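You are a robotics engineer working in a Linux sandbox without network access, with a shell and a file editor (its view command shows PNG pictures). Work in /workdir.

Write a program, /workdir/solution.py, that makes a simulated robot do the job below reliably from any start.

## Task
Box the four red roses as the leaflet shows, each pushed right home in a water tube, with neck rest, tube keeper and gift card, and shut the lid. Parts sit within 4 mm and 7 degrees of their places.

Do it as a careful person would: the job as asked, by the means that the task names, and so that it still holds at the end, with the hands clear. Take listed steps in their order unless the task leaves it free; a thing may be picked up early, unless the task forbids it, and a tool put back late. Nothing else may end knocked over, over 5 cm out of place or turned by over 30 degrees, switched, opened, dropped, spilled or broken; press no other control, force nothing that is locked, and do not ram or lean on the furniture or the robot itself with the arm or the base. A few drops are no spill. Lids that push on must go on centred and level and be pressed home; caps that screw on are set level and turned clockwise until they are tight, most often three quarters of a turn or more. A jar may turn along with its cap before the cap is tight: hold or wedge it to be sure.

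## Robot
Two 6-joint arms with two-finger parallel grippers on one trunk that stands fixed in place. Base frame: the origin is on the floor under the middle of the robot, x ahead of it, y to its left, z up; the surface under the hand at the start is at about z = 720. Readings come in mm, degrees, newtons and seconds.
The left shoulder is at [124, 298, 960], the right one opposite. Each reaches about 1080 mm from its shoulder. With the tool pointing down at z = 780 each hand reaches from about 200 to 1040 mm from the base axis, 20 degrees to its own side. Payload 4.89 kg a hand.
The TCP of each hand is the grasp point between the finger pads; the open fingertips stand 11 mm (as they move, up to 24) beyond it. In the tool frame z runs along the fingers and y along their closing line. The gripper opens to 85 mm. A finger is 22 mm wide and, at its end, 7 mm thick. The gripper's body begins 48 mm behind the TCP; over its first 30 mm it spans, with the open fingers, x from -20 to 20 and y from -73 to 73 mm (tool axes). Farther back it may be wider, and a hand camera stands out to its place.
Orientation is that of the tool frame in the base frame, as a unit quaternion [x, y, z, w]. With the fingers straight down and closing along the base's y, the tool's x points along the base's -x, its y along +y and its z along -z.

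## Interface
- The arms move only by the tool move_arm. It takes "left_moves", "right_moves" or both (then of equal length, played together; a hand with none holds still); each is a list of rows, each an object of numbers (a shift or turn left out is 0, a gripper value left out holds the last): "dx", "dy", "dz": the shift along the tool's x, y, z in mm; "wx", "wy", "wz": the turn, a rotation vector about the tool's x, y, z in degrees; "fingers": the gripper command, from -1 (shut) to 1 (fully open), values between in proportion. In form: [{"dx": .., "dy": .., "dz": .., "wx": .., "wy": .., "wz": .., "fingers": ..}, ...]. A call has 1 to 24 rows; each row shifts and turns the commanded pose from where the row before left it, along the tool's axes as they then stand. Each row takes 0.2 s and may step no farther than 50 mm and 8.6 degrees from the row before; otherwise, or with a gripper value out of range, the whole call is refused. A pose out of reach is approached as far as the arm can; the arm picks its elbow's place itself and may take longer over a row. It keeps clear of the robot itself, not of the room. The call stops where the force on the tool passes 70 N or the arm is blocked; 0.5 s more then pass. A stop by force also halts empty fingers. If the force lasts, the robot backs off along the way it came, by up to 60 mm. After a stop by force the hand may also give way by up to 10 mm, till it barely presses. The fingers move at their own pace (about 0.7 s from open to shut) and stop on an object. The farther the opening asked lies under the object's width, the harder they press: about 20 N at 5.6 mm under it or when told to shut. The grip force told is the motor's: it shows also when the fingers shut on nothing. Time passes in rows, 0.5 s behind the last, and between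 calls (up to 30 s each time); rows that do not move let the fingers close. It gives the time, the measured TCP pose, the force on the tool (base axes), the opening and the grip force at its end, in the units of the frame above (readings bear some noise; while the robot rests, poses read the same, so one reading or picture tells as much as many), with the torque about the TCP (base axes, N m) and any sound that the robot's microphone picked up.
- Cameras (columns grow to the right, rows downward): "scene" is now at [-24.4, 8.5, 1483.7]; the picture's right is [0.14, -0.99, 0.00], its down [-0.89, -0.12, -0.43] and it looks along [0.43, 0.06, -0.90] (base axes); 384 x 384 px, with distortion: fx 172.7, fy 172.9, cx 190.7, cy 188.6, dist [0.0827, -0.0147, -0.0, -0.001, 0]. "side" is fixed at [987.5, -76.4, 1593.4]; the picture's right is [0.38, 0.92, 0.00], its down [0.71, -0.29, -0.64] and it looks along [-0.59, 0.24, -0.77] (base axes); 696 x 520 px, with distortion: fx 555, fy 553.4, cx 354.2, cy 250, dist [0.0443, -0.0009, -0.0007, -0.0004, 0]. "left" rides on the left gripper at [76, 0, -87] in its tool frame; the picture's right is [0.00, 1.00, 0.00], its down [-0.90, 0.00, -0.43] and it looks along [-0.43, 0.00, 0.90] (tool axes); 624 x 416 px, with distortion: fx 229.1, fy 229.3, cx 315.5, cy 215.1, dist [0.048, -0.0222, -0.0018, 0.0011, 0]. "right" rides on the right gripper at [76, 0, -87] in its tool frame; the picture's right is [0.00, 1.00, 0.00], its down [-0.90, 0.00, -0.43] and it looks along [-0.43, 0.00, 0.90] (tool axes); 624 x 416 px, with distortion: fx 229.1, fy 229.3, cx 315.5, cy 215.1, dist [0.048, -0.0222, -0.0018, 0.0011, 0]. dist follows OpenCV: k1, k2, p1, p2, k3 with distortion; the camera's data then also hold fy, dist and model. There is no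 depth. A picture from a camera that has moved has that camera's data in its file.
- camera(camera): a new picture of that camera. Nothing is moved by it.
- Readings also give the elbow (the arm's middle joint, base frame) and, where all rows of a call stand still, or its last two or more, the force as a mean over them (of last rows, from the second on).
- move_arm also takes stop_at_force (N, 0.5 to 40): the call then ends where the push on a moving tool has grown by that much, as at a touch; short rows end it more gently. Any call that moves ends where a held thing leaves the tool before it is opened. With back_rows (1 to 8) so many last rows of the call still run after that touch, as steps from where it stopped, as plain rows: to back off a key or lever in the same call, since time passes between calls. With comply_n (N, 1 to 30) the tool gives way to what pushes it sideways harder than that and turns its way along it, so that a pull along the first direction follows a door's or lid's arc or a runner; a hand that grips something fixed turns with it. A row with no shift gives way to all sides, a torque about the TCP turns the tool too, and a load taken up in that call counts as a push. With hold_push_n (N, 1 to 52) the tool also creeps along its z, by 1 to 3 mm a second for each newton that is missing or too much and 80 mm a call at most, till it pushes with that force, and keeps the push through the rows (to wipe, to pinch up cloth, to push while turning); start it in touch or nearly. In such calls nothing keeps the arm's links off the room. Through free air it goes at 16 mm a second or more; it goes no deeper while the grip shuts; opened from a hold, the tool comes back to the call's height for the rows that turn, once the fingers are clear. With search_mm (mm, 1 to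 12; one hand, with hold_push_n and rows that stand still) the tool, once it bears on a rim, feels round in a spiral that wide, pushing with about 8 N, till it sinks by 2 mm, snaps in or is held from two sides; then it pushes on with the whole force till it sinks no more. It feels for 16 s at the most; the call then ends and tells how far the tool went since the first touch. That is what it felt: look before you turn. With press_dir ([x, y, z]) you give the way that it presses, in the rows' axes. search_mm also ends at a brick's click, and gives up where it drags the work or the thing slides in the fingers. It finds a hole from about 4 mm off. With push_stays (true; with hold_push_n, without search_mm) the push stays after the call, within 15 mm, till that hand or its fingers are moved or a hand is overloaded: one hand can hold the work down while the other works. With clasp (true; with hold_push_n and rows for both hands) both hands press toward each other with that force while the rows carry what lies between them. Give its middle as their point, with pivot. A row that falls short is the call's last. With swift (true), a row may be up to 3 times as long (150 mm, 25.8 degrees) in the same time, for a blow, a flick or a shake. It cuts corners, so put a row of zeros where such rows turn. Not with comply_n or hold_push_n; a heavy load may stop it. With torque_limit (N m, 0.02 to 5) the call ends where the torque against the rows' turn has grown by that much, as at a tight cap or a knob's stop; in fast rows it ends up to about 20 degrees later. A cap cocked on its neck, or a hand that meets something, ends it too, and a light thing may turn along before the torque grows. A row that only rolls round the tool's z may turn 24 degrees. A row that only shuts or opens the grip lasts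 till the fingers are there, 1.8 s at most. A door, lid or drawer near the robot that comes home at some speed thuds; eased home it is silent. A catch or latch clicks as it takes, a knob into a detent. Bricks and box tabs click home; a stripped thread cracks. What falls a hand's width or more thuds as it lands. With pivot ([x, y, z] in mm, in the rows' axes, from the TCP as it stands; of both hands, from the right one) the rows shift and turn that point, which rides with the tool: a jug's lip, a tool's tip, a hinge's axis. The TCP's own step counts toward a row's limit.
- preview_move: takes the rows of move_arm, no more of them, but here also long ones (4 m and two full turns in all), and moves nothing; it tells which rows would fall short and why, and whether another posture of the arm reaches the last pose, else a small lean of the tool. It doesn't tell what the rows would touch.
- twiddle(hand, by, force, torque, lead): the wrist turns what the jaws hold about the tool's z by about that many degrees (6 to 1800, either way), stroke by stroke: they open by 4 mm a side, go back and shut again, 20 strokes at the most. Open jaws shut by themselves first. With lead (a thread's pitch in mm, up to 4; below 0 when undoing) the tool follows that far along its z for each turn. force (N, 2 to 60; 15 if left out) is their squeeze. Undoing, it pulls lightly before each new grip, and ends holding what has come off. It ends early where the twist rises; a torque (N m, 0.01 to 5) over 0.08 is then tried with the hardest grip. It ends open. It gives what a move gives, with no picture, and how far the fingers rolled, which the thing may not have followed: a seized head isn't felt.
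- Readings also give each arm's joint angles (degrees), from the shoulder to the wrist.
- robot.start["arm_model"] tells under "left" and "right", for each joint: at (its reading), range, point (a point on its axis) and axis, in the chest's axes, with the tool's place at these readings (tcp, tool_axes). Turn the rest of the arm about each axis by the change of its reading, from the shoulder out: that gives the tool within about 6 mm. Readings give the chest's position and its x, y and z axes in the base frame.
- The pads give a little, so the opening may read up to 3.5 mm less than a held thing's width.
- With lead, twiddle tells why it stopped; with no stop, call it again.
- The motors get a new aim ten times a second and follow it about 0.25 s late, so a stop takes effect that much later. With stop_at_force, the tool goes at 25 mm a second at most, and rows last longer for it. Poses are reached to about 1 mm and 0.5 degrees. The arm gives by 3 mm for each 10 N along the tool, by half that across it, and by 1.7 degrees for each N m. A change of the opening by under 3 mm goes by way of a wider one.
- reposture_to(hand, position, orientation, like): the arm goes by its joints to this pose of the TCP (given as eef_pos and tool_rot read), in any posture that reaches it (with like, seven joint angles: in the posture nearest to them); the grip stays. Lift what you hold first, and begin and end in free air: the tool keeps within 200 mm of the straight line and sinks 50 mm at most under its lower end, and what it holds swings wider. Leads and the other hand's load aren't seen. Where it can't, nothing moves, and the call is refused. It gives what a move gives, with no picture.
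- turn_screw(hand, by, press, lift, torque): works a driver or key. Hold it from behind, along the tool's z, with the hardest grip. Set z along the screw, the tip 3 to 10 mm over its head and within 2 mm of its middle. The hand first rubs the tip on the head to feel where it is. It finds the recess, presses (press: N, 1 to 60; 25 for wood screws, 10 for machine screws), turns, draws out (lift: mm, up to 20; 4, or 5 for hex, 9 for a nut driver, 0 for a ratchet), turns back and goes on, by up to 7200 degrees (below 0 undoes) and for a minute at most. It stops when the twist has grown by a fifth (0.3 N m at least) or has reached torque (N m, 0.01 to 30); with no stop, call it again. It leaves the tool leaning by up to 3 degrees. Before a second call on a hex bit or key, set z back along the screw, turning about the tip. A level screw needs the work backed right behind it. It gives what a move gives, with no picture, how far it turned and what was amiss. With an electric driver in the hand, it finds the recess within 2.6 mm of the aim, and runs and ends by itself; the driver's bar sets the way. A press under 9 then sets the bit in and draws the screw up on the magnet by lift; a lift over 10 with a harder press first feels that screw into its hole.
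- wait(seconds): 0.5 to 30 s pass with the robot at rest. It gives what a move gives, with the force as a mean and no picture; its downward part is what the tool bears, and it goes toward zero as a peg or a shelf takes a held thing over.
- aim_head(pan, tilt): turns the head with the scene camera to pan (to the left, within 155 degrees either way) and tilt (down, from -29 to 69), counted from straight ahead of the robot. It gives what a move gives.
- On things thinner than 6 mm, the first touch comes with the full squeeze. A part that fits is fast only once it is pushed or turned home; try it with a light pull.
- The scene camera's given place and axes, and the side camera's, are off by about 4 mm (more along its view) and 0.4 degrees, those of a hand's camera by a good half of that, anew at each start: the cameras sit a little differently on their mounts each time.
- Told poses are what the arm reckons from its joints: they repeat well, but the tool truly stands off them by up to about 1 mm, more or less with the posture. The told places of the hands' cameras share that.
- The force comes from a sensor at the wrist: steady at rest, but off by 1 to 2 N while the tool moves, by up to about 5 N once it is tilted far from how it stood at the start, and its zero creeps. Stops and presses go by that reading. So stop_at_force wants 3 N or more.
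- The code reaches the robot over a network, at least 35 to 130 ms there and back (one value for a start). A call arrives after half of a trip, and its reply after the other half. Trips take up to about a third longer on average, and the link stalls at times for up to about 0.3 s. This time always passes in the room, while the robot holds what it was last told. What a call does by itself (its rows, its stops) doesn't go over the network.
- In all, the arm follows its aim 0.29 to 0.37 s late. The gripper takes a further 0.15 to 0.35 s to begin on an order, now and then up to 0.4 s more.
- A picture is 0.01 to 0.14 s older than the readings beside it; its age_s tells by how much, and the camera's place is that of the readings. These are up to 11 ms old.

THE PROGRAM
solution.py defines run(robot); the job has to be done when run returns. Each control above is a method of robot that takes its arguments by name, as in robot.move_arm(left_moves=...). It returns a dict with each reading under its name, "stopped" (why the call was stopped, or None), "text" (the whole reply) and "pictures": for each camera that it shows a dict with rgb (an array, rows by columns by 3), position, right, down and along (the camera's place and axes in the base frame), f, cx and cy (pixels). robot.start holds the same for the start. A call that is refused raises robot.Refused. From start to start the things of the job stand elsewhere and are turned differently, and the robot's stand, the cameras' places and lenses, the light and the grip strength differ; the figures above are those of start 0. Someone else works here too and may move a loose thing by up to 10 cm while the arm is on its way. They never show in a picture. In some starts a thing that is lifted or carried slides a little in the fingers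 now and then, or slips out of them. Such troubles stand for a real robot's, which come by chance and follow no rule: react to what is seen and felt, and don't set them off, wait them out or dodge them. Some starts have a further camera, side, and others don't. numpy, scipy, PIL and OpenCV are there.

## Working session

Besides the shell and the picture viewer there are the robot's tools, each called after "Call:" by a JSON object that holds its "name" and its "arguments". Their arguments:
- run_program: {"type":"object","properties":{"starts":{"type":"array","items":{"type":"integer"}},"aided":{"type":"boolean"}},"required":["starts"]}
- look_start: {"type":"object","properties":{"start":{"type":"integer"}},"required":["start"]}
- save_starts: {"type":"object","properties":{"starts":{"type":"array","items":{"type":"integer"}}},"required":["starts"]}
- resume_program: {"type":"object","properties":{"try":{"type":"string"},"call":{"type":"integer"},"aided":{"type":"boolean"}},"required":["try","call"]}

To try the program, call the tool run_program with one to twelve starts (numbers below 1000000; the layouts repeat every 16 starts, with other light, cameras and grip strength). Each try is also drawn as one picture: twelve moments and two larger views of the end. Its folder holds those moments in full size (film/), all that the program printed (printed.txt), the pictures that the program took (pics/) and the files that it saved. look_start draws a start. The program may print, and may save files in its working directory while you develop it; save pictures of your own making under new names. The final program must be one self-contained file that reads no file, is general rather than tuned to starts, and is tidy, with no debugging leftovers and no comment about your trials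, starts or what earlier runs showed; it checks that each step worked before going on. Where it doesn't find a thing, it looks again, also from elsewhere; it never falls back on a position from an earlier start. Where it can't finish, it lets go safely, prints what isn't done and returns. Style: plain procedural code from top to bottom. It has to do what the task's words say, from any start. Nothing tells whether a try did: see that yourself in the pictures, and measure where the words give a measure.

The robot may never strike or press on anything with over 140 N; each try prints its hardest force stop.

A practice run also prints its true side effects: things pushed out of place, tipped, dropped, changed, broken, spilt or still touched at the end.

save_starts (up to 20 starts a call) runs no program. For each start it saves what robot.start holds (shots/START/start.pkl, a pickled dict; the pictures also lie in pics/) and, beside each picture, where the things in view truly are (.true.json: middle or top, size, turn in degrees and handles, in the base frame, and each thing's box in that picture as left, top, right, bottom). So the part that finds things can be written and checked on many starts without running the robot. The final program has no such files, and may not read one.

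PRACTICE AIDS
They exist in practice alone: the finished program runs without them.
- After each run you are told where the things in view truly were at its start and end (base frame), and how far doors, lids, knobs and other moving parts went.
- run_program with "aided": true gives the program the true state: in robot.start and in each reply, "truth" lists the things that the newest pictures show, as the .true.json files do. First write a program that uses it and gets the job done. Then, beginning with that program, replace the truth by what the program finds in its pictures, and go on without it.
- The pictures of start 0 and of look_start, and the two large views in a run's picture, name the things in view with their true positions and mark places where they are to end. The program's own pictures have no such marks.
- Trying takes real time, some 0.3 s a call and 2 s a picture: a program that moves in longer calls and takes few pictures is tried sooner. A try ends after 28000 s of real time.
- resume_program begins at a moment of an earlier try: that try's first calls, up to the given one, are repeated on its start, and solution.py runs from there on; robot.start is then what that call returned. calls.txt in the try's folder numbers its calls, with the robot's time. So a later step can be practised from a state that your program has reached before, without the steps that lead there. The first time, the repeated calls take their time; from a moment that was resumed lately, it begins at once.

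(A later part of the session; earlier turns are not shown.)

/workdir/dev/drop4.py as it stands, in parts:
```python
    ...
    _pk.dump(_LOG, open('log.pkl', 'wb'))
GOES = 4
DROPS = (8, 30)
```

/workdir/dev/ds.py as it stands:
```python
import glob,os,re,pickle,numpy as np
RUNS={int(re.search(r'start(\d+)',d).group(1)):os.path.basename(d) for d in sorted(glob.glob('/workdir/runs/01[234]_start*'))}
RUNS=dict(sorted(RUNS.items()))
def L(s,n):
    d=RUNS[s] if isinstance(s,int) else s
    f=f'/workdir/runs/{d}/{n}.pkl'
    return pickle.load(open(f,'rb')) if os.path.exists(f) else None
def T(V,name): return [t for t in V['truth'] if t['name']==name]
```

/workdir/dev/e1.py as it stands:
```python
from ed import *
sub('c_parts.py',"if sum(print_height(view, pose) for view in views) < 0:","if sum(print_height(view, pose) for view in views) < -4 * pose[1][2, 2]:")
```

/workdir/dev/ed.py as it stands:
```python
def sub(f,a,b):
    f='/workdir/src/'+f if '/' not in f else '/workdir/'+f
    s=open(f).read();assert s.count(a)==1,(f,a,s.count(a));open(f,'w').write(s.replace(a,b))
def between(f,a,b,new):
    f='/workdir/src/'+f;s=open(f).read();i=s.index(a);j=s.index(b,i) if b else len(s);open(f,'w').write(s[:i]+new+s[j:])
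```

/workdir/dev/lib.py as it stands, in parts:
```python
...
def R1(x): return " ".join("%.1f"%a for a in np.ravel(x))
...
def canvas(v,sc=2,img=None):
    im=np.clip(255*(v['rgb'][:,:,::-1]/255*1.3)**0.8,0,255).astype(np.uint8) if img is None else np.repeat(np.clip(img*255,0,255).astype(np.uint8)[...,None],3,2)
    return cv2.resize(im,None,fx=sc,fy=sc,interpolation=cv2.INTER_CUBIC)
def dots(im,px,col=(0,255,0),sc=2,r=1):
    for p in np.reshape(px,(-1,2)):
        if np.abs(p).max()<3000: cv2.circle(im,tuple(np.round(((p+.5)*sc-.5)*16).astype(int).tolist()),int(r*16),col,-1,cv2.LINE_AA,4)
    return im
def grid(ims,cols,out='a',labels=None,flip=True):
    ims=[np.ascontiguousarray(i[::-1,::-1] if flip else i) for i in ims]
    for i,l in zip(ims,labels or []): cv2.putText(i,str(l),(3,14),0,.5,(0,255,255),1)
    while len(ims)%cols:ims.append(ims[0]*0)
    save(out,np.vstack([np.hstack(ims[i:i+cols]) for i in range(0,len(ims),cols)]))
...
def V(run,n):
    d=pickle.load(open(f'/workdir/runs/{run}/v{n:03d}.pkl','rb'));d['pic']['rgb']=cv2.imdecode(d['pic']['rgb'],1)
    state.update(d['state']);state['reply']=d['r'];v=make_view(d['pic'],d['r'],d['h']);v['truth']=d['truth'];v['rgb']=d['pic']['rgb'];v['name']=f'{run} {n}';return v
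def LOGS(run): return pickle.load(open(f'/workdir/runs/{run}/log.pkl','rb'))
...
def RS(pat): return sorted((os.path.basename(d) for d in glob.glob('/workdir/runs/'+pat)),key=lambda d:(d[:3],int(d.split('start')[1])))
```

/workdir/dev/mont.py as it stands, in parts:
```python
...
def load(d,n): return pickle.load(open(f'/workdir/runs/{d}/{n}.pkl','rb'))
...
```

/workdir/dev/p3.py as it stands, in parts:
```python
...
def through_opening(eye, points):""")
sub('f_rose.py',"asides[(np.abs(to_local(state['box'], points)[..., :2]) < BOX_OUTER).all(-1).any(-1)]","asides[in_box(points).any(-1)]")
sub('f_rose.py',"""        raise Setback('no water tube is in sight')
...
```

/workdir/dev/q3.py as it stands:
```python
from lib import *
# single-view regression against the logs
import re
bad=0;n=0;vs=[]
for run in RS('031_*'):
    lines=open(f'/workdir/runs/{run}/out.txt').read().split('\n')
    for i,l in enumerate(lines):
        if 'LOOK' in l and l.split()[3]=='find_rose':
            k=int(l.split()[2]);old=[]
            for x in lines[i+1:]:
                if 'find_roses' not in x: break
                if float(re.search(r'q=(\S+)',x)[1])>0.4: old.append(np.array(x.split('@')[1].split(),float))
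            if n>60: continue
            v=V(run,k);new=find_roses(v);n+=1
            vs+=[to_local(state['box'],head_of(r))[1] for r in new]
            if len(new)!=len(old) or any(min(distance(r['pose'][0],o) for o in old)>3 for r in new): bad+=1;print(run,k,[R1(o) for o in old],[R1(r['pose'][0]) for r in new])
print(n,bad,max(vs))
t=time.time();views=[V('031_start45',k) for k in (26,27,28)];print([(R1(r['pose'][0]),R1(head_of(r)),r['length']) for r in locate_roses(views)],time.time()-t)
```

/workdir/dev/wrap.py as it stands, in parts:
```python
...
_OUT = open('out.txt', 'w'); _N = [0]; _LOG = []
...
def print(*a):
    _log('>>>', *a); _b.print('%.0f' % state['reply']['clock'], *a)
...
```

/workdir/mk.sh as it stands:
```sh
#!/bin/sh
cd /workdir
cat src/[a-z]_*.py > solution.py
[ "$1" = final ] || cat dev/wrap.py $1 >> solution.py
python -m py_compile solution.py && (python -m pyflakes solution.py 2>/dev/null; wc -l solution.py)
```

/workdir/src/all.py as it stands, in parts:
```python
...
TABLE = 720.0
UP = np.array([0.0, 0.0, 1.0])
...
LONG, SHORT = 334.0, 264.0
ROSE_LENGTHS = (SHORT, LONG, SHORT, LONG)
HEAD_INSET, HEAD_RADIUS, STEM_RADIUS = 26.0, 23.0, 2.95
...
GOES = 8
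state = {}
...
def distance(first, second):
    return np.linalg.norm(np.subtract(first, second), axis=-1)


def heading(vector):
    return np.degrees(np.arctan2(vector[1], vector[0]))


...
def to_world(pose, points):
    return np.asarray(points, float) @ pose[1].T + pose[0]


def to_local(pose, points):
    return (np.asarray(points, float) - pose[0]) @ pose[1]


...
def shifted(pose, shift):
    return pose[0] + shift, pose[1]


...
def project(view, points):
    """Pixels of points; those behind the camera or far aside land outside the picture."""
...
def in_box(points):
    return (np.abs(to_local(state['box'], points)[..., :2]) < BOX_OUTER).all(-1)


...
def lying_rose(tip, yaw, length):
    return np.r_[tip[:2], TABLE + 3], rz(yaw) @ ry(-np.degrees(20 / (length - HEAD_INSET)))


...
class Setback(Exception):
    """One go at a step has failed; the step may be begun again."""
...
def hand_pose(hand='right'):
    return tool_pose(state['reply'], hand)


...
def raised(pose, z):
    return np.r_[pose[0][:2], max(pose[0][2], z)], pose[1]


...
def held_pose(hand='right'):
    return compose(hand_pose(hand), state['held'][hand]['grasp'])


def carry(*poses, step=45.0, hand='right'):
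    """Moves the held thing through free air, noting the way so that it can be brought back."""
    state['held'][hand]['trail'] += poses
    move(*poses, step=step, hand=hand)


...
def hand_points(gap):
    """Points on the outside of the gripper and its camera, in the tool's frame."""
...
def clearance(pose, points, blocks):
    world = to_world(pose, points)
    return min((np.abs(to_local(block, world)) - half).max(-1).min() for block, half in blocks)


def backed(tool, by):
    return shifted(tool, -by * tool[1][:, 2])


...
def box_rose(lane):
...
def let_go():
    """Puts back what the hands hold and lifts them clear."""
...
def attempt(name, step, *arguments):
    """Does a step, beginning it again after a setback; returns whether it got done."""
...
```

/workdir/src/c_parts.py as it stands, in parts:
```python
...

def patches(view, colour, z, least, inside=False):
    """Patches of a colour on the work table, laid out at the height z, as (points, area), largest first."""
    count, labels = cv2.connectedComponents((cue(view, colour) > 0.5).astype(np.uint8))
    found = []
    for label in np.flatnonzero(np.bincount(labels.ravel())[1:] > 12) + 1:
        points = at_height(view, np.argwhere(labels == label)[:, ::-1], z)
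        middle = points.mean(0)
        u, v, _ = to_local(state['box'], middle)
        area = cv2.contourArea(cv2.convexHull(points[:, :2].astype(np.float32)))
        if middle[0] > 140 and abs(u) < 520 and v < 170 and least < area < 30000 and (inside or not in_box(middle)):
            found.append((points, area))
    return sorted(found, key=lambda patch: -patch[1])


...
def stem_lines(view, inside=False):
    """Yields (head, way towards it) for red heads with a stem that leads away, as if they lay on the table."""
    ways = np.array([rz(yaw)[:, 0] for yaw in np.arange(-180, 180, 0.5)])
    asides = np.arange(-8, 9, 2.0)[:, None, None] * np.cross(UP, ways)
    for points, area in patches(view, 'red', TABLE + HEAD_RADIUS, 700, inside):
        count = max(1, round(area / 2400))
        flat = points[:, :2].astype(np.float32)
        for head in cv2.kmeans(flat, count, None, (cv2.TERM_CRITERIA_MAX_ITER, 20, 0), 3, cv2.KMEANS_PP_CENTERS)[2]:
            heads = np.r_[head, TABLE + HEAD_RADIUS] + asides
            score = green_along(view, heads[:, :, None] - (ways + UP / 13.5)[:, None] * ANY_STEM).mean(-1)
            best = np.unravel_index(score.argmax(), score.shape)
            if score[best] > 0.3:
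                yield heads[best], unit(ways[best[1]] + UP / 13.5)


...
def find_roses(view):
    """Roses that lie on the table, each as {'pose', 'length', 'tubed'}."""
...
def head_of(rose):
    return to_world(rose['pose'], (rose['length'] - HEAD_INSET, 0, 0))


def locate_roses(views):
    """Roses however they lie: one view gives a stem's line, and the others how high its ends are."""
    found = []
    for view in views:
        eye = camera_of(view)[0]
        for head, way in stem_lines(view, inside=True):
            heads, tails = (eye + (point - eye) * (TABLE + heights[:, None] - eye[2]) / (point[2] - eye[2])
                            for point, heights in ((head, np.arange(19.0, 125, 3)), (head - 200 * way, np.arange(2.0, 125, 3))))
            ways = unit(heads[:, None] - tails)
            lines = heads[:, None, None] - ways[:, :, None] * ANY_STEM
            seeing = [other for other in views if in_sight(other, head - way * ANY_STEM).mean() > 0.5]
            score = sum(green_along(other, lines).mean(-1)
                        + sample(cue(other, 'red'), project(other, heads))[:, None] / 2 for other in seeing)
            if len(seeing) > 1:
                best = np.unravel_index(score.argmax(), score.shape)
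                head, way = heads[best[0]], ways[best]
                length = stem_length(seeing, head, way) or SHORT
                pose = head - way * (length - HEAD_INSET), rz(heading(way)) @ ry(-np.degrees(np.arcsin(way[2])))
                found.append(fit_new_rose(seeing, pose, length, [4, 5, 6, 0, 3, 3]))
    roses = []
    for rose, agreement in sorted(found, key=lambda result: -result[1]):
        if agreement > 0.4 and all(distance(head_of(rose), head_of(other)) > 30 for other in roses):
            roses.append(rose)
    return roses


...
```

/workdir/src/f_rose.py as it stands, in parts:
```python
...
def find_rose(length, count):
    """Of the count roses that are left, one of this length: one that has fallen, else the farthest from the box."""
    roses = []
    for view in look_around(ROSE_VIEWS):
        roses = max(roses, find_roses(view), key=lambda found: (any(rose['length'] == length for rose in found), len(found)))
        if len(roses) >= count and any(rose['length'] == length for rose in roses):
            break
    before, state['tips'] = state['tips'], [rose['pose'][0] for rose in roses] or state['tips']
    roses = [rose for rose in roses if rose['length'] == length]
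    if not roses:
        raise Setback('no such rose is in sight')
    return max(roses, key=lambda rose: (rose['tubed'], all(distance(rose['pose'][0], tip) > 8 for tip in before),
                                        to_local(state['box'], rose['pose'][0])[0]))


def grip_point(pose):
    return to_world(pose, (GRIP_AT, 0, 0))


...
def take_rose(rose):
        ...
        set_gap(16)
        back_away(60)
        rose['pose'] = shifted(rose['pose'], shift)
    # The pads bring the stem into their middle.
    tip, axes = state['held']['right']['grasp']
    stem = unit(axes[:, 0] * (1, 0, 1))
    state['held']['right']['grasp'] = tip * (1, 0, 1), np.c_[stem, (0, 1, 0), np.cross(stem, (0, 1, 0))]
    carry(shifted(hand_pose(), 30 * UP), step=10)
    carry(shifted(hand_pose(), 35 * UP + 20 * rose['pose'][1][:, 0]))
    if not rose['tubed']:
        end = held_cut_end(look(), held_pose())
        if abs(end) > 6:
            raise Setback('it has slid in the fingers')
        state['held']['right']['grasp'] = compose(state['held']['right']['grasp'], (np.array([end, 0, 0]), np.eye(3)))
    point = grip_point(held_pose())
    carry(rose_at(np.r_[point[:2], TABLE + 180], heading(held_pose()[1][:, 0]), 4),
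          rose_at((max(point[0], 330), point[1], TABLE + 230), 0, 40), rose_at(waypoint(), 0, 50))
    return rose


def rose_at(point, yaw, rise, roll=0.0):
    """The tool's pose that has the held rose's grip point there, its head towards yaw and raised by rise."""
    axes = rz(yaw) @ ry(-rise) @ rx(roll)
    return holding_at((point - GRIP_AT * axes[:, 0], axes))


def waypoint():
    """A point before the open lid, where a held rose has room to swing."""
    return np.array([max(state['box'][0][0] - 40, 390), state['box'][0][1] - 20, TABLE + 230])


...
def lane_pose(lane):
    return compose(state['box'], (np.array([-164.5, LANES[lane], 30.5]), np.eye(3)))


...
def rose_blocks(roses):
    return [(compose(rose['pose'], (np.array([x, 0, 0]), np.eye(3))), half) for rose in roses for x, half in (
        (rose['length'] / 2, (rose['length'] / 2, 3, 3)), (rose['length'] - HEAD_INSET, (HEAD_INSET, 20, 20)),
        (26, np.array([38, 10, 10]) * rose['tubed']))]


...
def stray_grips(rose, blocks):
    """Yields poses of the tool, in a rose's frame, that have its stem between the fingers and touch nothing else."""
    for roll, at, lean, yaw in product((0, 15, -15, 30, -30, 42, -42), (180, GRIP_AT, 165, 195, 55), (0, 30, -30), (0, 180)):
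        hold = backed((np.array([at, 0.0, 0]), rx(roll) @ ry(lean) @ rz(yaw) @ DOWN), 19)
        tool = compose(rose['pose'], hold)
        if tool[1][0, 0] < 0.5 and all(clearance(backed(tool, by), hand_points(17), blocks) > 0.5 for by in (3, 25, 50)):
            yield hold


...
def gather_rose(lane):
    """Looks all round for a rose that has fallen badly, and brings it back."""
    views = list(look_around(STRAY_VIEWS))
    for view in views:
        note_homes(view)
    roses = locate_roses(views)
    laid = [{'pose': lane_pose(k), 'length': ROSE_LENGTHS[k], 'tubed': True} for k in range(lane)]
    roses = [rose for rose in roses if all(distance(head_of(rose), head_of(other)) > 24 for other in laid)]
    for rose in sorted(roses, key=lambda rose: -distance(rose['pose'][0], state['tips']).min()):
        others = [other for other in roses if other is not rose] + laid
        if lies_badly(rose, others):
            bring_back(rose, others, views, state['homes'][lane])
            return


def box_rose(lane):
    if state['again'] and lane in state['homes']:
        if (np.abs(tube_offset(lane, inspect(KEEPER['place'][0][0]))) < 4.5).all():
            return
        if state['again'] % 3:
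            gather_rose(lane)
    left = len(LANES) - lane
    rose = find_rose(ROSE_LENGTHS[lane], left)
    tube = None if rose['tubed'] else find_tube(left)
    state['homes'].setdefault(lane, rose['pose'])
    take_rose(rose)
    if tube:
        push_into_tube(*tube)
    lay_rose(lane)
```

View /workdir/pics/a.png

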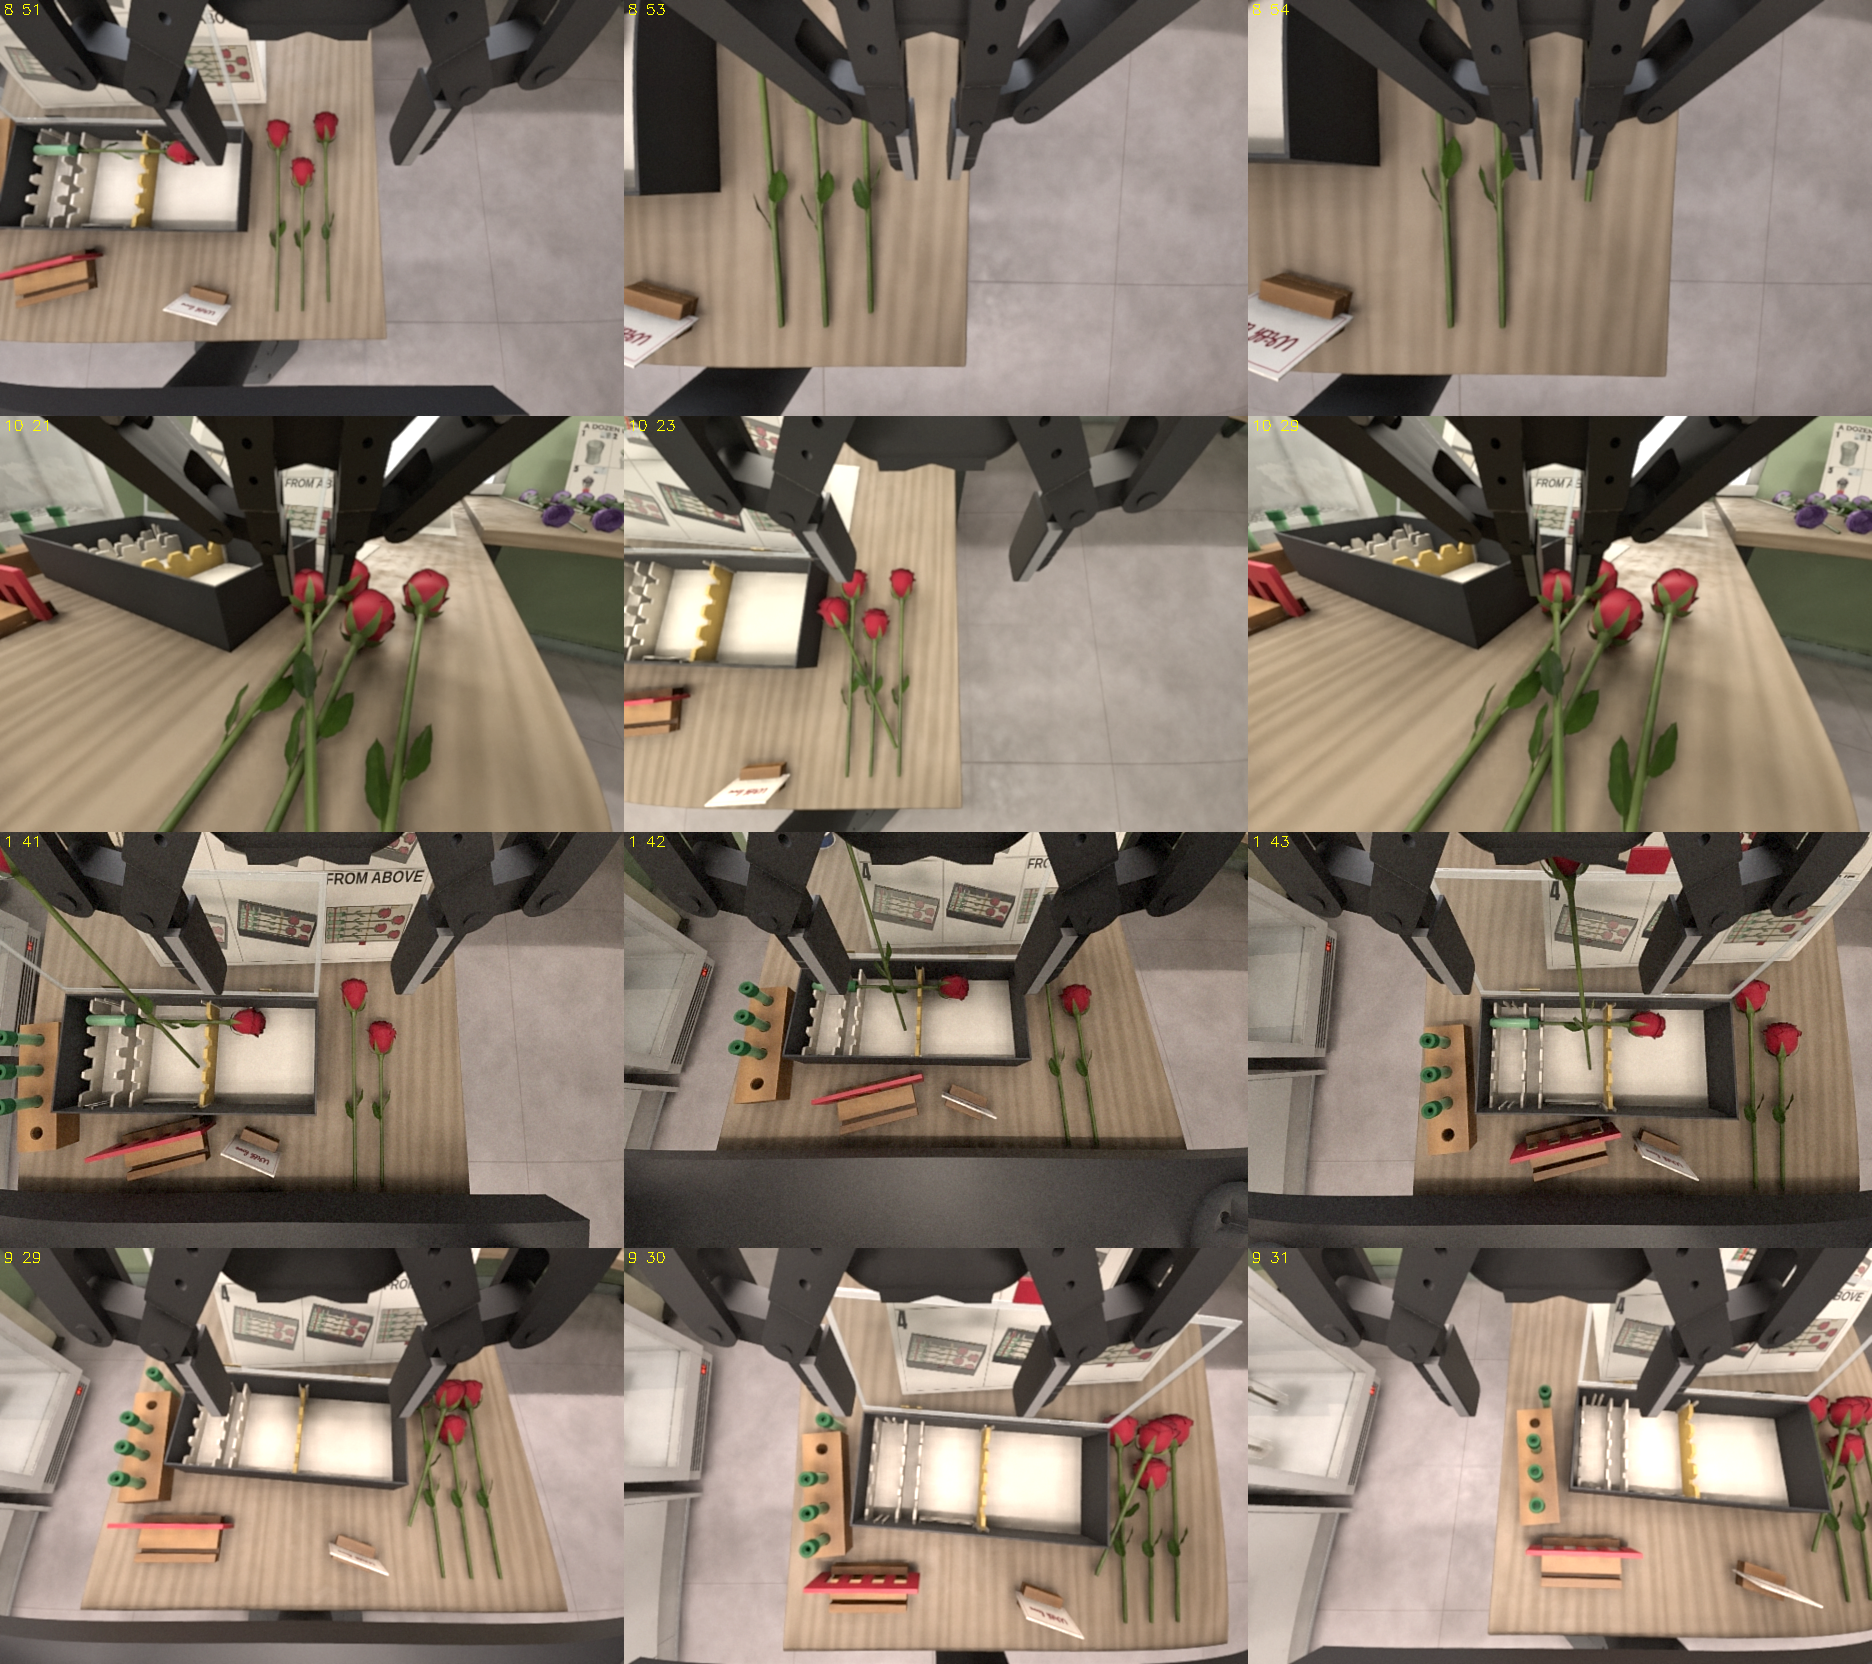

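```bash
cd /workdir/dev && python - <<'E'
from ed import *
sub('c_parts.py','def patches(view, colour, z, least, inside=False):','def patches(view, colour, z, least, inside=False, farthest=170):')
sub('c_parts.py',"        if middle[0] > 140 and abs(u) < 520 and v < 170 and least < area < 30000 and (inside or not in_box(middle)):",
"        if middle[0] > 140 and abs(u) < 520 and v < farthest and least < area < 30000 and (inside or not in_box(middle)):")
sub('c_parts.py',"TABLE + HEAD_RADIUS, 700, inside):","TABLE + HEAD_RADIUS, 700, inside, farthest=300):")
sub('f_rose.py','''    point = grip_point(held_pose())
    carry(rose_at(np.r_[point[:2], TABLE + 180], heading(held_pose()[1][:, 0]), 4),
          rose_at((max(point[0], 330), point[1], TABLE + 230), 0, 40), rose_at(waypoint(), 0, 50))
    return rose
''','''    # It is brought in from the table's edge before it is raised.
    point = grip_point(held_pose())
    x, y, _ = point - max(to_local(state['box'], point)[0] - 245, 0) * state['box'][1][:, 0]
    carry(rose_at((max(x, point[0]), y, TABLE + 125), heading(held_pose()[1][:, 0]), 4),
          rose_at((max(x, 330), y, TABLE + 200), 0, 40), rose_at(waypoint(), 0, 50))
''')
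sub('f_rose.py','''        if tool[1][0, 0] < 0.5 and all(clearance(backed(tool, by), hand_points(17), blocks) > 0.5 for by in (3, 25, 50)):
''','''        if tool[1][0, 0] < 0.5 and all(clearance(backed(tool, by), hand_points(gap), blocks) > 0.5
                                       for by, gap in ((50, 17), (25, 17), (3, 17), (3, 11), (3, 5))):
''')
sub('f_rose.py',"(rose['length'] / 2, (rose['length'] / 2, 3, 3))","(rose['length'] / 2, (rose['length'] / 2, 4, 5))")
sub('f_rose.py','''    roses = locate_roses(views)
    laid = [{'pose': lane_pose(k), 'length': ROSE_LENGTHS[k], 'tubed': True} for k in range(lane)]
    roses = [rose for rose in roses if all(distance(head_of(rose), head_of(other)) > 24 for other in laid)]
''','''    laid = [{'pose': lane_pose(k), 'length': ROSE_LENGTHS[k], 'tubed': True} for k in range(lane)]
    roses = [rose for rose in locate_roses(views) if not any(along_one_line(rose, other) for other in laid)]
''')
sub('c_parts.py','''def locate_roses(views):''','''def along_one_line(rose, other):
    return np.abs(to_local(other['pose'], to_world(rose['pose'], [(60, 0, 0), (200, 0, 0)]))[:, 1:]).max() < 9


def locate_roses(views):''')
sub('c_parts.py',"all(distance(head_of(rose), head_of(other)) > 30 for other in roses):","all(distance(head_of(rose), head_of(other)) > 25 and not along_one_line(rose, other)\n                                   for other in roses):")
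sub('f_rose.py',"state['homes'][lane])","state['homes']['rose'])")
sub('f_rose.py',"if state['again'] and lane in state['homes']:","if state['again'] and 'rose' in state['homes']:")
sub('f_rose.py',"""    state['homes'].setdefault(lane, rose['pose'])
""","""    if not state['again'] or 'rose' not in state['homes']:
        state['homes']['rose'] = rose['pose']
""")
sub('f_rose.py','''    before, state['tips'] =''','''    if len(roses) < count and state['again'] < GOES // 2:
        raise Setback('a rose is missing')
    before, state['tips'] =''')
E
sed -i 's/if n>60: continue/if n>200: continue/' q3.py; sed -i '$d' q3.py; cat >> q3.py <<'E'
for run,ks in (('032_start8',range(60,66)),):
    for k in ks: print(run,k,[(R1(r['pose'][0]),r['length']) for r in find_roses(V(run,k))])
E
python q3.py; cat > q4.py <<'E'
from lib import *
for run in RS('032_*'):
    ks=[int(l.split()[2]) for l in open(f'/workdir/runs/{run}/out.txt') if ' LOOK ' in l and l.split()[3]=='gather_rose'][:6]
    if len(ks)<6: continue
    views=[V(run,k) for k in ks];t0=time.time();rs=locate_roses(views)
    T={(t['name'],tuple(np.round(np.array(t['centre'])/8))):t for v in views for t in v['truth'] if 'red rose' in t['name']}
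    print(run,'%.1fs'%(time.time()-t0),len(T),[ '%.0f'%min(distance(to_world(r['pose'],(r['length']/2,0,0)),t['centre']) for t in T.values()) for r in rs])
E
python q4.py
```

```text
73 0 139.87548014524256
032_start8 60 [('371.2 -326.4 722.5', 334.0), ('264.8 -215.3 722.7', 334.0), ('265.0 -257.4 722.8', 264.0)]
032_start8 61 [('372.5 -326.2 722.3', 334.0), ('265.2 -215.2 722.6', 334.0), ('265.5 -257.4 722.6', 264.0)]
032_start8 62 [('265.0 -214.3 722.8', 334.0), ('265.5 -256.0 723.4', 264.0)]
032_start8 63 [('264.6 -258.3 722.9', 264.0), ('370.4 -325.6 722.5', 334.0)]
032_start8 64 [('266.5 -256.6 723.0', 264.0), ('372.4 -331.2 722.8', 334.0), ('266.5 -214.2 722.8', 334.0)]
032_start8 65 [('377.5 -327.7 722.7', 334.0), ('264.4 -215.2 722.4', 334.0), ('264.8 -257.3 722.5', 264.0)]
032_start0 9.3s 4 ['2', '1', '1']
032_start1 14.5s 4 ['0', '11', '11', '9']
032_start2 13.1s 4 ['1', '1', '2', '7']
032_start3 13.8s 4 ['1', '1', '1', '2']
032_start4 14.6s 4 ['2', '1', '2', '2']
032_start5 14.1s 4 ['0', '1', '2', '2']
032_start6 13.4s 4 ['1', '2', '2']
032_start7 15.0s 4 ['1', '1', '1', '9']
032_start8 16.9s 4 ['1', '2', '1', '2']
032_start9 14.7s 4 ['1', '0', '0', '3']
032_start10 15.8s 4 ['2', '1', '2', '1']
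032_start13 15.8s 4 ['2', '2', '3', '1']
```

```bash
cd /workdir/dev && python - <<'E'
from ed import *
sub('f_rose.py','''    carry(shifted(hand_pose(), 35 * UP + 20 * rose['pose'][1][:, 0]))
''','''    # The rose is kept clear of the stand and the leaflet, and brought in from the table's edge before it is raised.
    u, v, _ = to_local(state['box'], grip_point(rose['pose']))
    ahead = min(20, -85 - v)
    carry(shifted(hand_pose(), 35 * UP + ahead * state['box'][1][:, 1]))
''')
sub('f_rose.py','''    # It is brought in from the table's edge before it is raised.
    point = grip_point(held_pose())
    x, y, _ = point - max(to_local(state['box'], point)[0] - 245, 0) * state['box'][1][:, 0]
    carry(rose_at((max(x, point[0]), y, TABLE + 125), heading(held_pose()[1][:, 0]), 4),
          rose_at((max(x, 330), y, TABLE + 200), 0, 40), rose_at(waypoint(), 0, 50))
''','''    x, y, z = to_world(state['box'], (min(u, 245), v + ahead, 125))
    carry(rose_at((x, y, z), heading(held_pose()[1][:, 0]), 4), rose_at((max(x, 330), y, TABLE + 200), 0, 40),
          rose_at(waypoint(), 0, 50))
''')
sub('dev/drop4.py','DROPS = (8, 30)','DROPS = (7, 19)')
sub('dev/drop4.py','GOES = 4','GOES = 5')
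E
cat > res1.py <<'E'

# ---- resume with the state of a logged view
def run(robot):
    d = _pk.load(open(RESUME, 'rb')); state.update(d['state']); state.update(robot=robot, reply=robot.start, held={})
    try:
        SETUP()
        for step in STEPS:
            if not attempt(*step): break
            state['done'].append(step[0])
    except Exception: _OUT.write(_tb.format_exc()); _OUT.flush()
    _pk.dump(_LOG, open('log.pkl', 'wb'))
E
python - <<'E'
import pickle,base64,zlib
d=pickle.load(open('/workdir/runs/031_start45/v017.pkl','rb'))
s=open('/workdir/dev/res1.py').read().replace("_pk.load(open(RESUME, 'rb'))","_pk.loads(%r)"%pickle.dumps({'state':d['state']}))
s+='''
def SETUP():
    state['homes']['rose'] = lying_rose(np.array([166., -392.]), 0, SHORT); let_go()
STEPS = [(f'rose {lane + 1}', box_rose, lane) for lane in range(3)]
'''
open('/workdir/dev/x.py','w').write(s)
E
cd ..; ./mk.sh dev/x.py; sed -n 108,116p runs/031_start45/calls.txt | cut -c1-120
```

```text
1855 solution.py
108 156.6 s move_arm
109 158.9 s move_arm
110 160.4 s move_arm
111 161.9 s move_arm
112 162.9 s move_arm
113 163.9 s wait
114 163.9 s camera
115 166.1 s move_arm
116 167.4 s move_arm
```

```bash
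cd /workdir && cat >> dev/x.py <<'E'
def _first(lane):
    if not state['again']: raise Setback('slipped')
    box_rose(lane)
STEPS = [('rose 1', _first, 0), ('rose 2', box_rose, 1)]
E
./mk.sh dev/x.py
```

```text
1859 solution.py
```

Call:
{"name": "resume_program", "arguments": {"try": "031_start45", "call": 116}}

```text
start 45: the program ran to its end; ended at 710 s after 384 calls; force stops 0; side effects: none; picture: runs/033_start45/film.png
truly, at the start (base frame, mm): long rose box middle [421.0, -31.0, 752.0], turned -87.0 degrees; neck rest middle [251.0, 66.0, 745.0], turned -93.0 degrees; tube keeper middle [287.0, 64.0, 753.0], turned -93.0 degrees; gift card middle [246.0, -168.0, 753.0], turned -112.0 degrees; water tube middle [372.0, 229.0, 766.0], turned -95.0 degrees; water tube middle [418.0, 225.0, 766.0], turned -95.0 degrees; water tube middle [464.0, 221.0, 766.0], turned -95.0 degrees; water tube middle [510.0, 217.0, 766.0], turned -95.0 degrees; long red rose middle [332.0, -264.0, 733.0], turned 0.0 degrees; short red rose middle [297.0, -307.0, 734.0], turned 0.0 degrees; long red rose middle [332.0, -350.0, 733.0], turned 0.0 degrees; short red rose middle [297.0, -393.0, 734.0], turned 0.0 degrees; rose box lid middle [538.0, -24.0, 863.0], turned to 112.0 degrees (shut 0.0, open 112.0); rose box leaflet middle [652.0, -132.0, 853.0], turned -86.0 degrees; tube rack middle [441.0, 223.0, 738.0], turned -95.0 degrees; satin reel middle [818.0, 115.0, 733.0], turned -180.0 degrees
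truly, at the end (base frame, mm): long rose box middle [421.0, -31.0, 752.0], turned -87.0 degrees; neck rest middle [422.0, -43.0, 743.0], turned -177.0 degrees; tube keeper middle [287.0, 64.0, 753.0], turned -93.0 degrees; gift card middle [339.0, 8.0, 751.0], turned -85.0 degrees; water tube middle [464.0, 109.0, 750.0], turned -177.0 degrees; water tube middle [430.0, 109.0, 754.0], turned -176.0 degrees; water tube middle [465.0, 222.0, 766.0], turned -96.0 degrees; water tube middle [511.0, 217.0, 766.0], turned -96.0 degrees; long red rose middle [332.0, -264.0, 733.0], turned 0.0 degrees; short red rose middle [297.0, -307.0, 734.0], turned 0.0 degrees; long red rose middle [438.0, -31.0, 751.0], turned 94.0 degrees; short red rose middle [471.0, 4.0, 750.0], turned 3.0 degrees; rose box lid middle [538.0, -24.0, 863.0], turned to 112.0 degrees (shut 0.0, open 112.0); slotted block middle [269.0, 65.0, 729.0], turned -93.0 degrees; tube rack middle [442.0, 224.0, 738.0], turned -96.0 degrees; rose box leaflet middle [652.0, -132.0, 853.0], turned -86.0 degrees
truly, parts that move: rose box lid turns from 0 (shut) to 112 (open) degrees: 112 at the start, 112 to 112 on the way, 112 at the end
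169 rose 1: slipped.
363 rose 2: it has slid in the fingers.
472 rose 2: it has slid in the fingers.
578 rose 2: it has slid in the fingers.
```

```bash
cd /workdir && grep -v -E "find_tube|note_homes|find_roses|box_stays|LOOK .* gather_rose call" runs/033_start45/out.txt | cut -c1-150 | head -110
```

```text
 169.4 ===== rose 1
 169.4 >>> rose 1: slipped.
 178.1 LOOK 1 inspect call 9
 178.1   fit tube_offset q=0.13 d -5.0 0.3 0.0 a 0.0 @ 462.8 141.5 750.5
 178.1    tube_offset inf inf
 201.6   ROSE 334.0 False tip 303.5 -272.9 3.8 head 322.8 33.9 22.0 yaw -0
 201.6   ROSE 264.0 False tip 260.9 -270.1 4.3 head 275.9 -33.2 22.0 yaw -0
 201.6   ROSE 264.0 False tip 333.1 -302.4 85.9 head 360.5 -73.6 26.1 yaw -4
 201.6   ROSE 334.0 False tip 218.5 -267.2 4.0 head 237.0 39.8 20.7 yaw -0
 201.6   -> bring_back 333.1 -302.4 85.9
 201.6   unreachable gather_rose/bring_back/bring_back 8 {'stopped': None, 'text': "right hand would fall short: row 8 (row 8: the arm would meet the 
 221.9 LOOK 8 gather_rose/bring_back/bring_back call 33
 221.9   fit gather_rose/bring_back/bring_back/fit_rose q=0.94 d 0.0 0.1 0.1 a 0.0 @ 138.1 -380.0 806.0
 237.0   touch gather_rose/bring_back/bring_back left 0.3 0.5 -7.8 
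 246.1 LOOK 9 find_rose call 46
 261.1 LOOK 11 take_rose/measure_rose call 54
 263.3 LOOK 12 take_rose/measure_rose call 57
 263.3   fit take_rose/measure_rose/fit_rose q=0.95 d 0.0 0.8 -0.0 a 0.5 @ 188.7 -391.5 723.0
 263.3   fit take_rose/measure_rose/fit_rose q=0.90 d 0.0 -0.0 0.3 a 0.4 @ 188.6 -391.5 723.2
 263.3   fit take_rose/measure_rose/fit_rose q=0.94 d 0.0 0.0 -0.0 a 0.0 @ 188.6 -391.5 723.0
 263.3    lying_cut_end -1.8
 273.5   touch take_rose left -0.5 0.2 -1.7 
 278.5 LOOK 13 take_rose call 69
 278.5    held_cut_end -0.2
 287.1 LOOK 14 push_into_tube call 74
 287.1    held_cut_end 0.8
 287.1   fit push_into_tube q=0.91 d 2.9 0.3 0.3 a 0.0 @ 372.3 229.7 741.4
 287.1   fit push_into_tube q=0.91 d 0.0 0.9 -1.1 a 0.0 @ 373.3 230.6 740.5
 295.5    heard: snap push_into_tube/move/move/play
 295.5   touch push_into_tube left 0.3 0.4 -6.5 
 308.0 LOOK 15 lay_rose/hover_over_box call 85
 308.0   fit lay_rose q=0.85 d 0.2 0.5 0.2 a 0.5 @ 463.1 136.3 801.3
 314.6   touch lay_rose left -0.2 0.2 -4.3 
 319.8 LOOK 16 lay_rose call 94
 319.8   fit lay_rose/tube_offset q=0.76 d 0.3 0.5 0.0 a 0.2 @ 463.3 136.3 750.5
 319.8    tube_offset 0.3 0.5
 319.8 ===== rose 2
 327.4 LOOK 17 find_rose call 99
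 341.0 LOOK 19 take_rose/measure_rose call 107
 343.3 LOOK 20 take_rose/measure_rose call 110
 343.3   fit take_rose/measure_rose/fit_rose q=0.88 d 0.0 1.5 -0.0 a 0.2 @ 165.8 -349.6 722.8
 343.3   fit take_rose/measure_rose/fit_rose q=0.94 d 0.0 0.2 -1.5 a 0.5 @ 165.9 -349.4 721.3
 343.3   fit take_rose/measure_rose/fit_rose q=0.86 d 0.0 -0.3 -0.0 a 0.1 @ 165.9 -349.6 723.0
 343.3    lying_cut_end -1.2
 349.6   touch take_rose left -1.4 0.1 -3.3 
 354.5 LOOK 21 take_rose call 119
 354.5    held_cut_end 0.2
 362.8 LOOK 22 push_into_tube call 124
 362.8    held_cut_end -2.2
 362.8 >>> rose 2: it has slid in the fingers.
 387.5 LOOK 23 inspect call 139
 387.5   fit tube_offset q=0.13 d -5.0 -0.1 0.0 a 0.1 @ 428.5 139.6 750.5
 387.5    tube_offset inf inf
 411.2   ROSE 334.0 False tip 302.8 -272.6 3.5 head 324.2 34.2 19.7 yaw -1
 411.2   ROSE 334.0 False tip 218.6 -267.7 2.7 head 236.9 39.2 21.4 yaw -0
 411.2   ROSE 264.0 False tip 261.0 -269.7 3.4 head 275.9 -32.8 21.2 yaw -0
 411.2   ROSE 264.0 True tip -164.5 50.6 32.9 head 73.5 50.1 32.4 yaw -87
 434.9 LOOK 30 find_rose call 163
 448.8 LOOK 32 take_rose/measure_rose call 171
 451.0 LOOK 33 take_rose/measure_rose call 174
 451.0   fit take_rose/measure_rose/fit_rose q=0.83 d 0.0 1.1 0.0 a 0.0 @ 163.5 -348.3 722.7
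 451.0   fit take_rose/measure_rose/fit_rose q=0.94 d 0.0 0.5 -4.6 a 1.1 @ 163.9 -347.8 718.1
 451.0   fit take_rose/measure_rose/fit_rose q=0.85 d 0.0 -0.5 -0.0 a 0.2 @ 163.9 -348.3 723.0
 451.0    lying_cut_end 0.5
 458.6   touch take_rose left -2.0 -0.2 -2.9 
 463.4 LOOK 34 take_rose call 184
 463.4    held_cut_end 0.5
 471.7 LOOK 35 push_into_tube call 189
 471.7    held_cut_end -3.8
 471.7 >>> rose 2: it has slid in the fingers.
 495.9 LOOK 36 inspect call 203
 495.9   fit tube_offset q=0.13 d -5.0 -0.1 0.0 a 0.1 @ 428.5 139.7 750.5
 495.9    tube_offset inf inf
 519.3   ROSE 334.0 False tip 301.8 -274.7 2.2 head 323.0 32.0 20.7 yaw -1
 519.3   ROSE 334.0 False tip 218.0 -267.4 3.1 head 237.2 39.5 20.4 yaw -0
 519.3   ROSE 264.0 False tip 261.0 -269.5 3.1 head 276.0 -32.6 20.7 yaw -0
 519.3   ROSE 264.0 True tip -166.3 50.8 32.1 head 71.7 50.6 30.8 yaw -87
 543.5 LOOK 43 find_rose call 227
 557.2 LOOK 45 take_rose/measure_rose call 235
 559.5 LOOK 46 take_rose/measure_rose call 238
 559.5   fit take_rose/measure_rose/fit_rose q=0.95 d 0.0 0.7 -0.0 a 0.0 @ 164.6 -347.3 722.9
 559.5   fit take_rose/measure_rose/fit_rose q=0.86 d 0.0 -0.0 -1.4 a 1.5 @ 164.7 -347.3 721.5
 559.5   fit take_rose/measure_rose/fit_rose q=0.93 d 0.0 -0.0 0.0 a 0.0 @ 164.7 -347.3 723.0
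 559.5    lying_cut_end -2.0
 564.8   touch take_rose left -2.9 -0.1 -3.2 
 569.6 LOOK 47 take_rose call 246
 569.6    held_cut_end 0.5
 578.0 LOOK 48 push_into_tube call 251
 578.0    held_cut_end -3.2
 578.0 >>> rose 2: it has slid in the fingers.
 603.1 LOOK 49 find_box call 266
 603.1   fit find_box/fit_box q=0.93 d 4.0 7.2 0.0 a 4.2 @ 419.7 -31.1 720.0
 611.0 LOOK 50 find_box call 270
 615.9 LOOK 51 find_box call 273
 620.7 LOOK 52 find_box call 276
 620.7   fit find_box/fit_box q=0.82 d -0.5 1.6 0.0 a 0.0 @ 421.2 -30.4 720.0
 630.1 LOOK 53 inspect call 281
 630.1   fit tube_offset q=0.12 d -4.7 -0.2 0.0 a 0.0 @ 428.4 139.5 750.5
 630.1    tube_offset inf inf
 638.2 LOOK 54 find_rose call 286
 651.8 LOOK 56 take_rose/measure_rose call 294
 654.1 LOOK 57 take_rose/measure_rose call 297
 654.1   fit take_rose/measure_rose/fit_rose q=0.93 d 0.0 0.5 -0.0 a 0.1 @ 163.8 -346.6 722.8
 654.1   fit take_rose/measure_rose/fit_rose q=0.89 d 0.0 0.0 -2.1 a 1.1 @ 164.0 -346.5 720.8
 654.1   fit take_rose/measure_rose/fit_rose q=0.87 d 0.0 -0.0 -0.0 a 0.0 @ 164.0 -346.5 723.0
 654.1    lying_cut_end -0.2
 659.6   touch take_rose left -1.1 -0.2 -3.2 
 664.5 LOOK 58 take_rose call 305
 664.5    held_cut_end -0.5
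 673.0 LOOK 59 push_into_tube call 310
```

```bash
cd /workdir/dev && python - <<'E'
from lib import *
ims=[];lab=[]
for n in (21,22,34,35,47,48,58,59):
    v=V('033_start45',n);im=canvas(v,4);dots(im,project(v,to_world(held_pose(),[(0,0,0),(20,0,0)])),sc=4,r=2)
    ims.append(im[100*4:330*4,265*4:365*4]);lab.append(n)
grid([cv2.resize(i,None,fx=.55,fy=.55) for i in ims],8,labels=lab)
L=LOGS('033_start45')
for i,l in enumerate(L):
    if 'take_rose' in l[2] and l[4]<8 or 'push_into' in l[2]: print(i+1,l[1],l[2][-30:],l[4],R1(l[3][0]))
E
```

```text
65 275.0 take_rose/grip/play 6.0 283.6 -392.0 746.7
66 276.6 take_rose/move/move/play 6.0 283.6 -392.2 776.6
67 277.5 take_rose/move/move/play 6.0 303.6 -390.3 811.5
68 278.5 take_rose/look 6.0 303.4 -390.8 811.6
69 278.5 take_rose/look 6.0 303.4 -390.8 811.6
70 282.1 take_rose/move/move/play 6.0 384.9 -49.7 968.8
71 285.1 push_into_tube/move/move/play 6.0 358.9 221.3 948.2
72 286.0 push_into_tube/move/move/play 6.0 358.9 221.8 917.4
73 287.1 push_into_tube/look 6.0 359.1 221.7 917.3
74 287.1 push_into_tube/look 6.0 359.1 221.7 917.3
75 288.5 push_into_tube/move/move/play 6.0 359.7 222.7 913.6
76 290.4 push_into_tube/move/move/play 6.0 359.8 222.7 891.6
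77 292.9 push_into_tube/move/move/play 6.0 359.5 222.9 847.8
78 295.5 push_into_tube/move/move/play 6.0 359.5 222.3 838.1
79 297.2 push_into_tube/move/move/play 6.0 360.2 223.5 883.0
80 298.8 push_into_tube/move/move/play 6.0 360.0 222.2 947.8
81 301.7 push_into_tube/move/move/play 6.0 384.9 -50.4 968.2
115 351.0 take_rose/grip/play 6.0 262.3 -350.0 746.6
116 352.5 take_rose/move/move/play 6.0 262.6 -350.1 776.3
117 353.4 take_rose/move/move/play 6.0 282.9 -348.8 811.6
118 354.5 take_rose/look 6.0 283.0 -348.8 811.5
119 354.5 take_rose/look 6.0 283.0 -348.8 811.5
120 357.9 take_rose/move/move/play 6.0 382.8 -49.8 968.7
121 360.9 push_into_tube/move/move/play 6.0 404.5 217.5 947.4
122 361.8 push_into_tube/move/move/play 6.0 404.4 217.7 917.8
123 362.8 push_into_tube/look 6.0 404.6 217.6 917.7
124 362.8 push_into_tube/look 6.0 404.6 217.6 917.7
180 459.9 take_rose/grip/play 6.0 262.7 -348.8 746.4
181 461.4 take_rose/move/move/play 6.0 262.4 -349.0 776.8
182 462.3 take_rose/move/move/play 6.0 282.7 -347.5 811.8
183 463.4 take_rose/look 6.0 282.8 -347.7 811.8
184 463.4 take_rose/look 6.0 282.8 -347.7 811.8
185 466.8 take_rose/move/move/play 6.0 382.9 -50.0 969.5
186 469.8 push_into_tube/move/move/play 6.0 404.8 217.2 948.2
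187 470.7 push_into_tube/move/move/play 6.0 405.4 218.7 917.8
188 471.7 push_into_tube/look 6.0 405.4 218.6 917.7
189 471.7 push_into_tube/look 6.0 405.4 218.6 917.7
242 566.1 take_rose/grip/play 6.0 261.9 -348.3 746.5
243 567.6 take_rose/move/move/play 6.0 261.7 -348.4 776.4
244 568.6 take_rose/move/move/play 6.0 281.0 -347.5 811.3
245 569.6 take_rose/look 6.0 281.2 -347.6 811.3
246 569.6 take_rose/look 6.0 281.2 -347.6 811.3
247 573.0 take_rose/move/move/play 6.0 384.8 -51.9 971.8
248 576.0 push_into_tube/move/move/play 6.0 406.0 217.6 949.2
249 576.9 push_into_tube/move/move/play 6.0 404.5 218.5 919.1
250 578.0 push_into_tube/look 6.0 404.6 218.4 919.2
251 578.0 push_into_tube/look 6.0 404.6 218.4 919.2
301 661.0 take_rose/grip/play 6.0 261.1 -347.7 746.6
302 662.5 take_rose/move/move/play 6.0 261.3 -347.3 776.8
303 663.4 take_rose/move/move/play 6.0 280.9 -346.6 811.7
304 664.5 take_rose/look 6.0 281.1 -346.7 811.8
305 664.5 take_rose/look 6.0 281.1 -346.7 811.8
306 668.1 take_rose/move/move/play 6.0 384.8 -50.4 969.5
307 671.0 push_into_tube/move/move/play 6.0 404.6 217.4 948.6
308 672.0 push_into_tube/move/move/play 6.0 405.3 218.0 918.1
309 673.0 push_into_tube/look 6.0 405.3 217.9 918.1
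310 673.0 push_into_tube/look 6.0 405.3 217.9 918.1
311 674.4 push_into_tube/move/move/play 6.0 405.1 218.9 915.0
312 675.5 push_into_tube/settle/play 6.0 404.9 218.8 913.8
313 677.4 push_into_tube/move/move/play 6.0 405.1 219.0 892.2
314 680.0 push_into_tube/move/move/play 6.0 404.8 218.7 847.9
315 682.4 push_into_tube/move/move/play 6.0 404.5 218.6 838.9
316 684.1 push_into_tube/move/move/play 6.0 405.0 218.9 883.8
317 685.6 push_into_tube/move/move/play 6.0 405.5 219.0 948.1
318 688.5 push_into_tube/move/move/play 6.0 384.8 -50.8 969.0
```

View /workdir/pics/a.png

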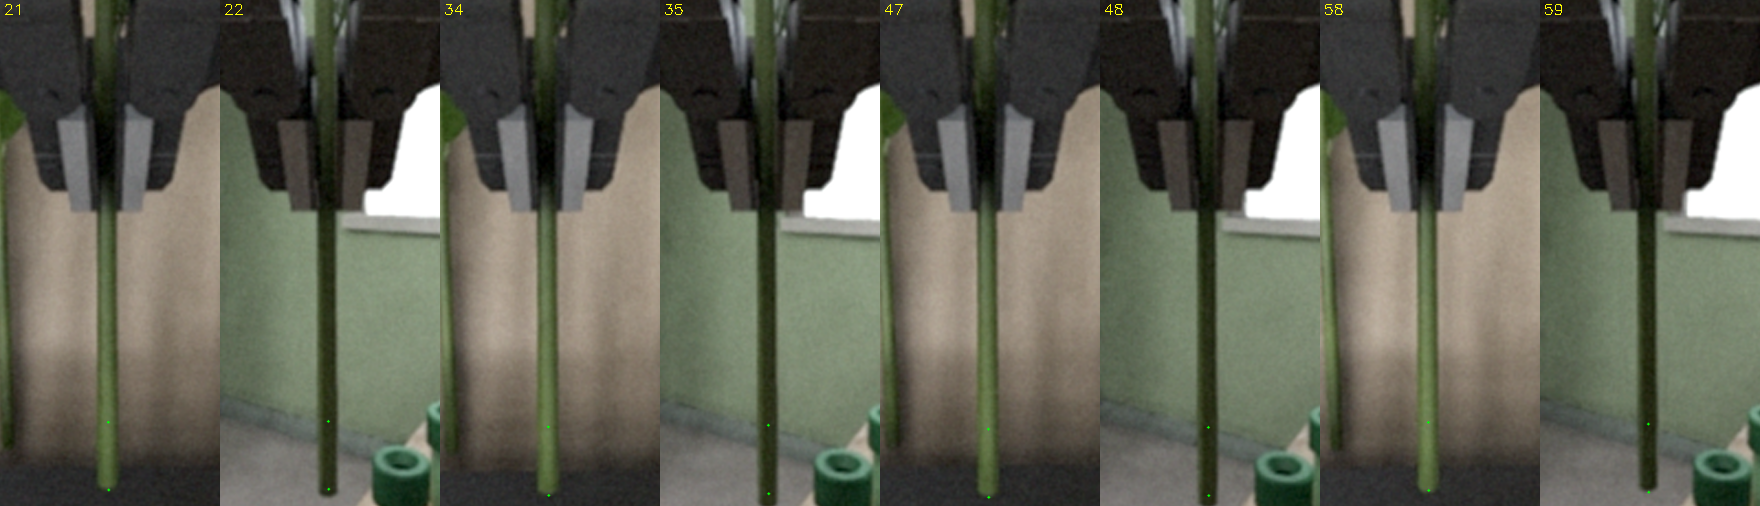

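```bash
cd /workdir && for r in runs/024_* runs/027_* runs/031_* runs/032_*; do echo -n "${r#runs/}: "; grep -A1 "LOOK .* push_into_tube" $r/out.txt | grep held_cut | awk '{printf "%s ",$3}'; echo -n " | "; grep -c -E "slid|slipped" $r/out.txt; done | column -c 200
```

```text
bash: column: command not found
```

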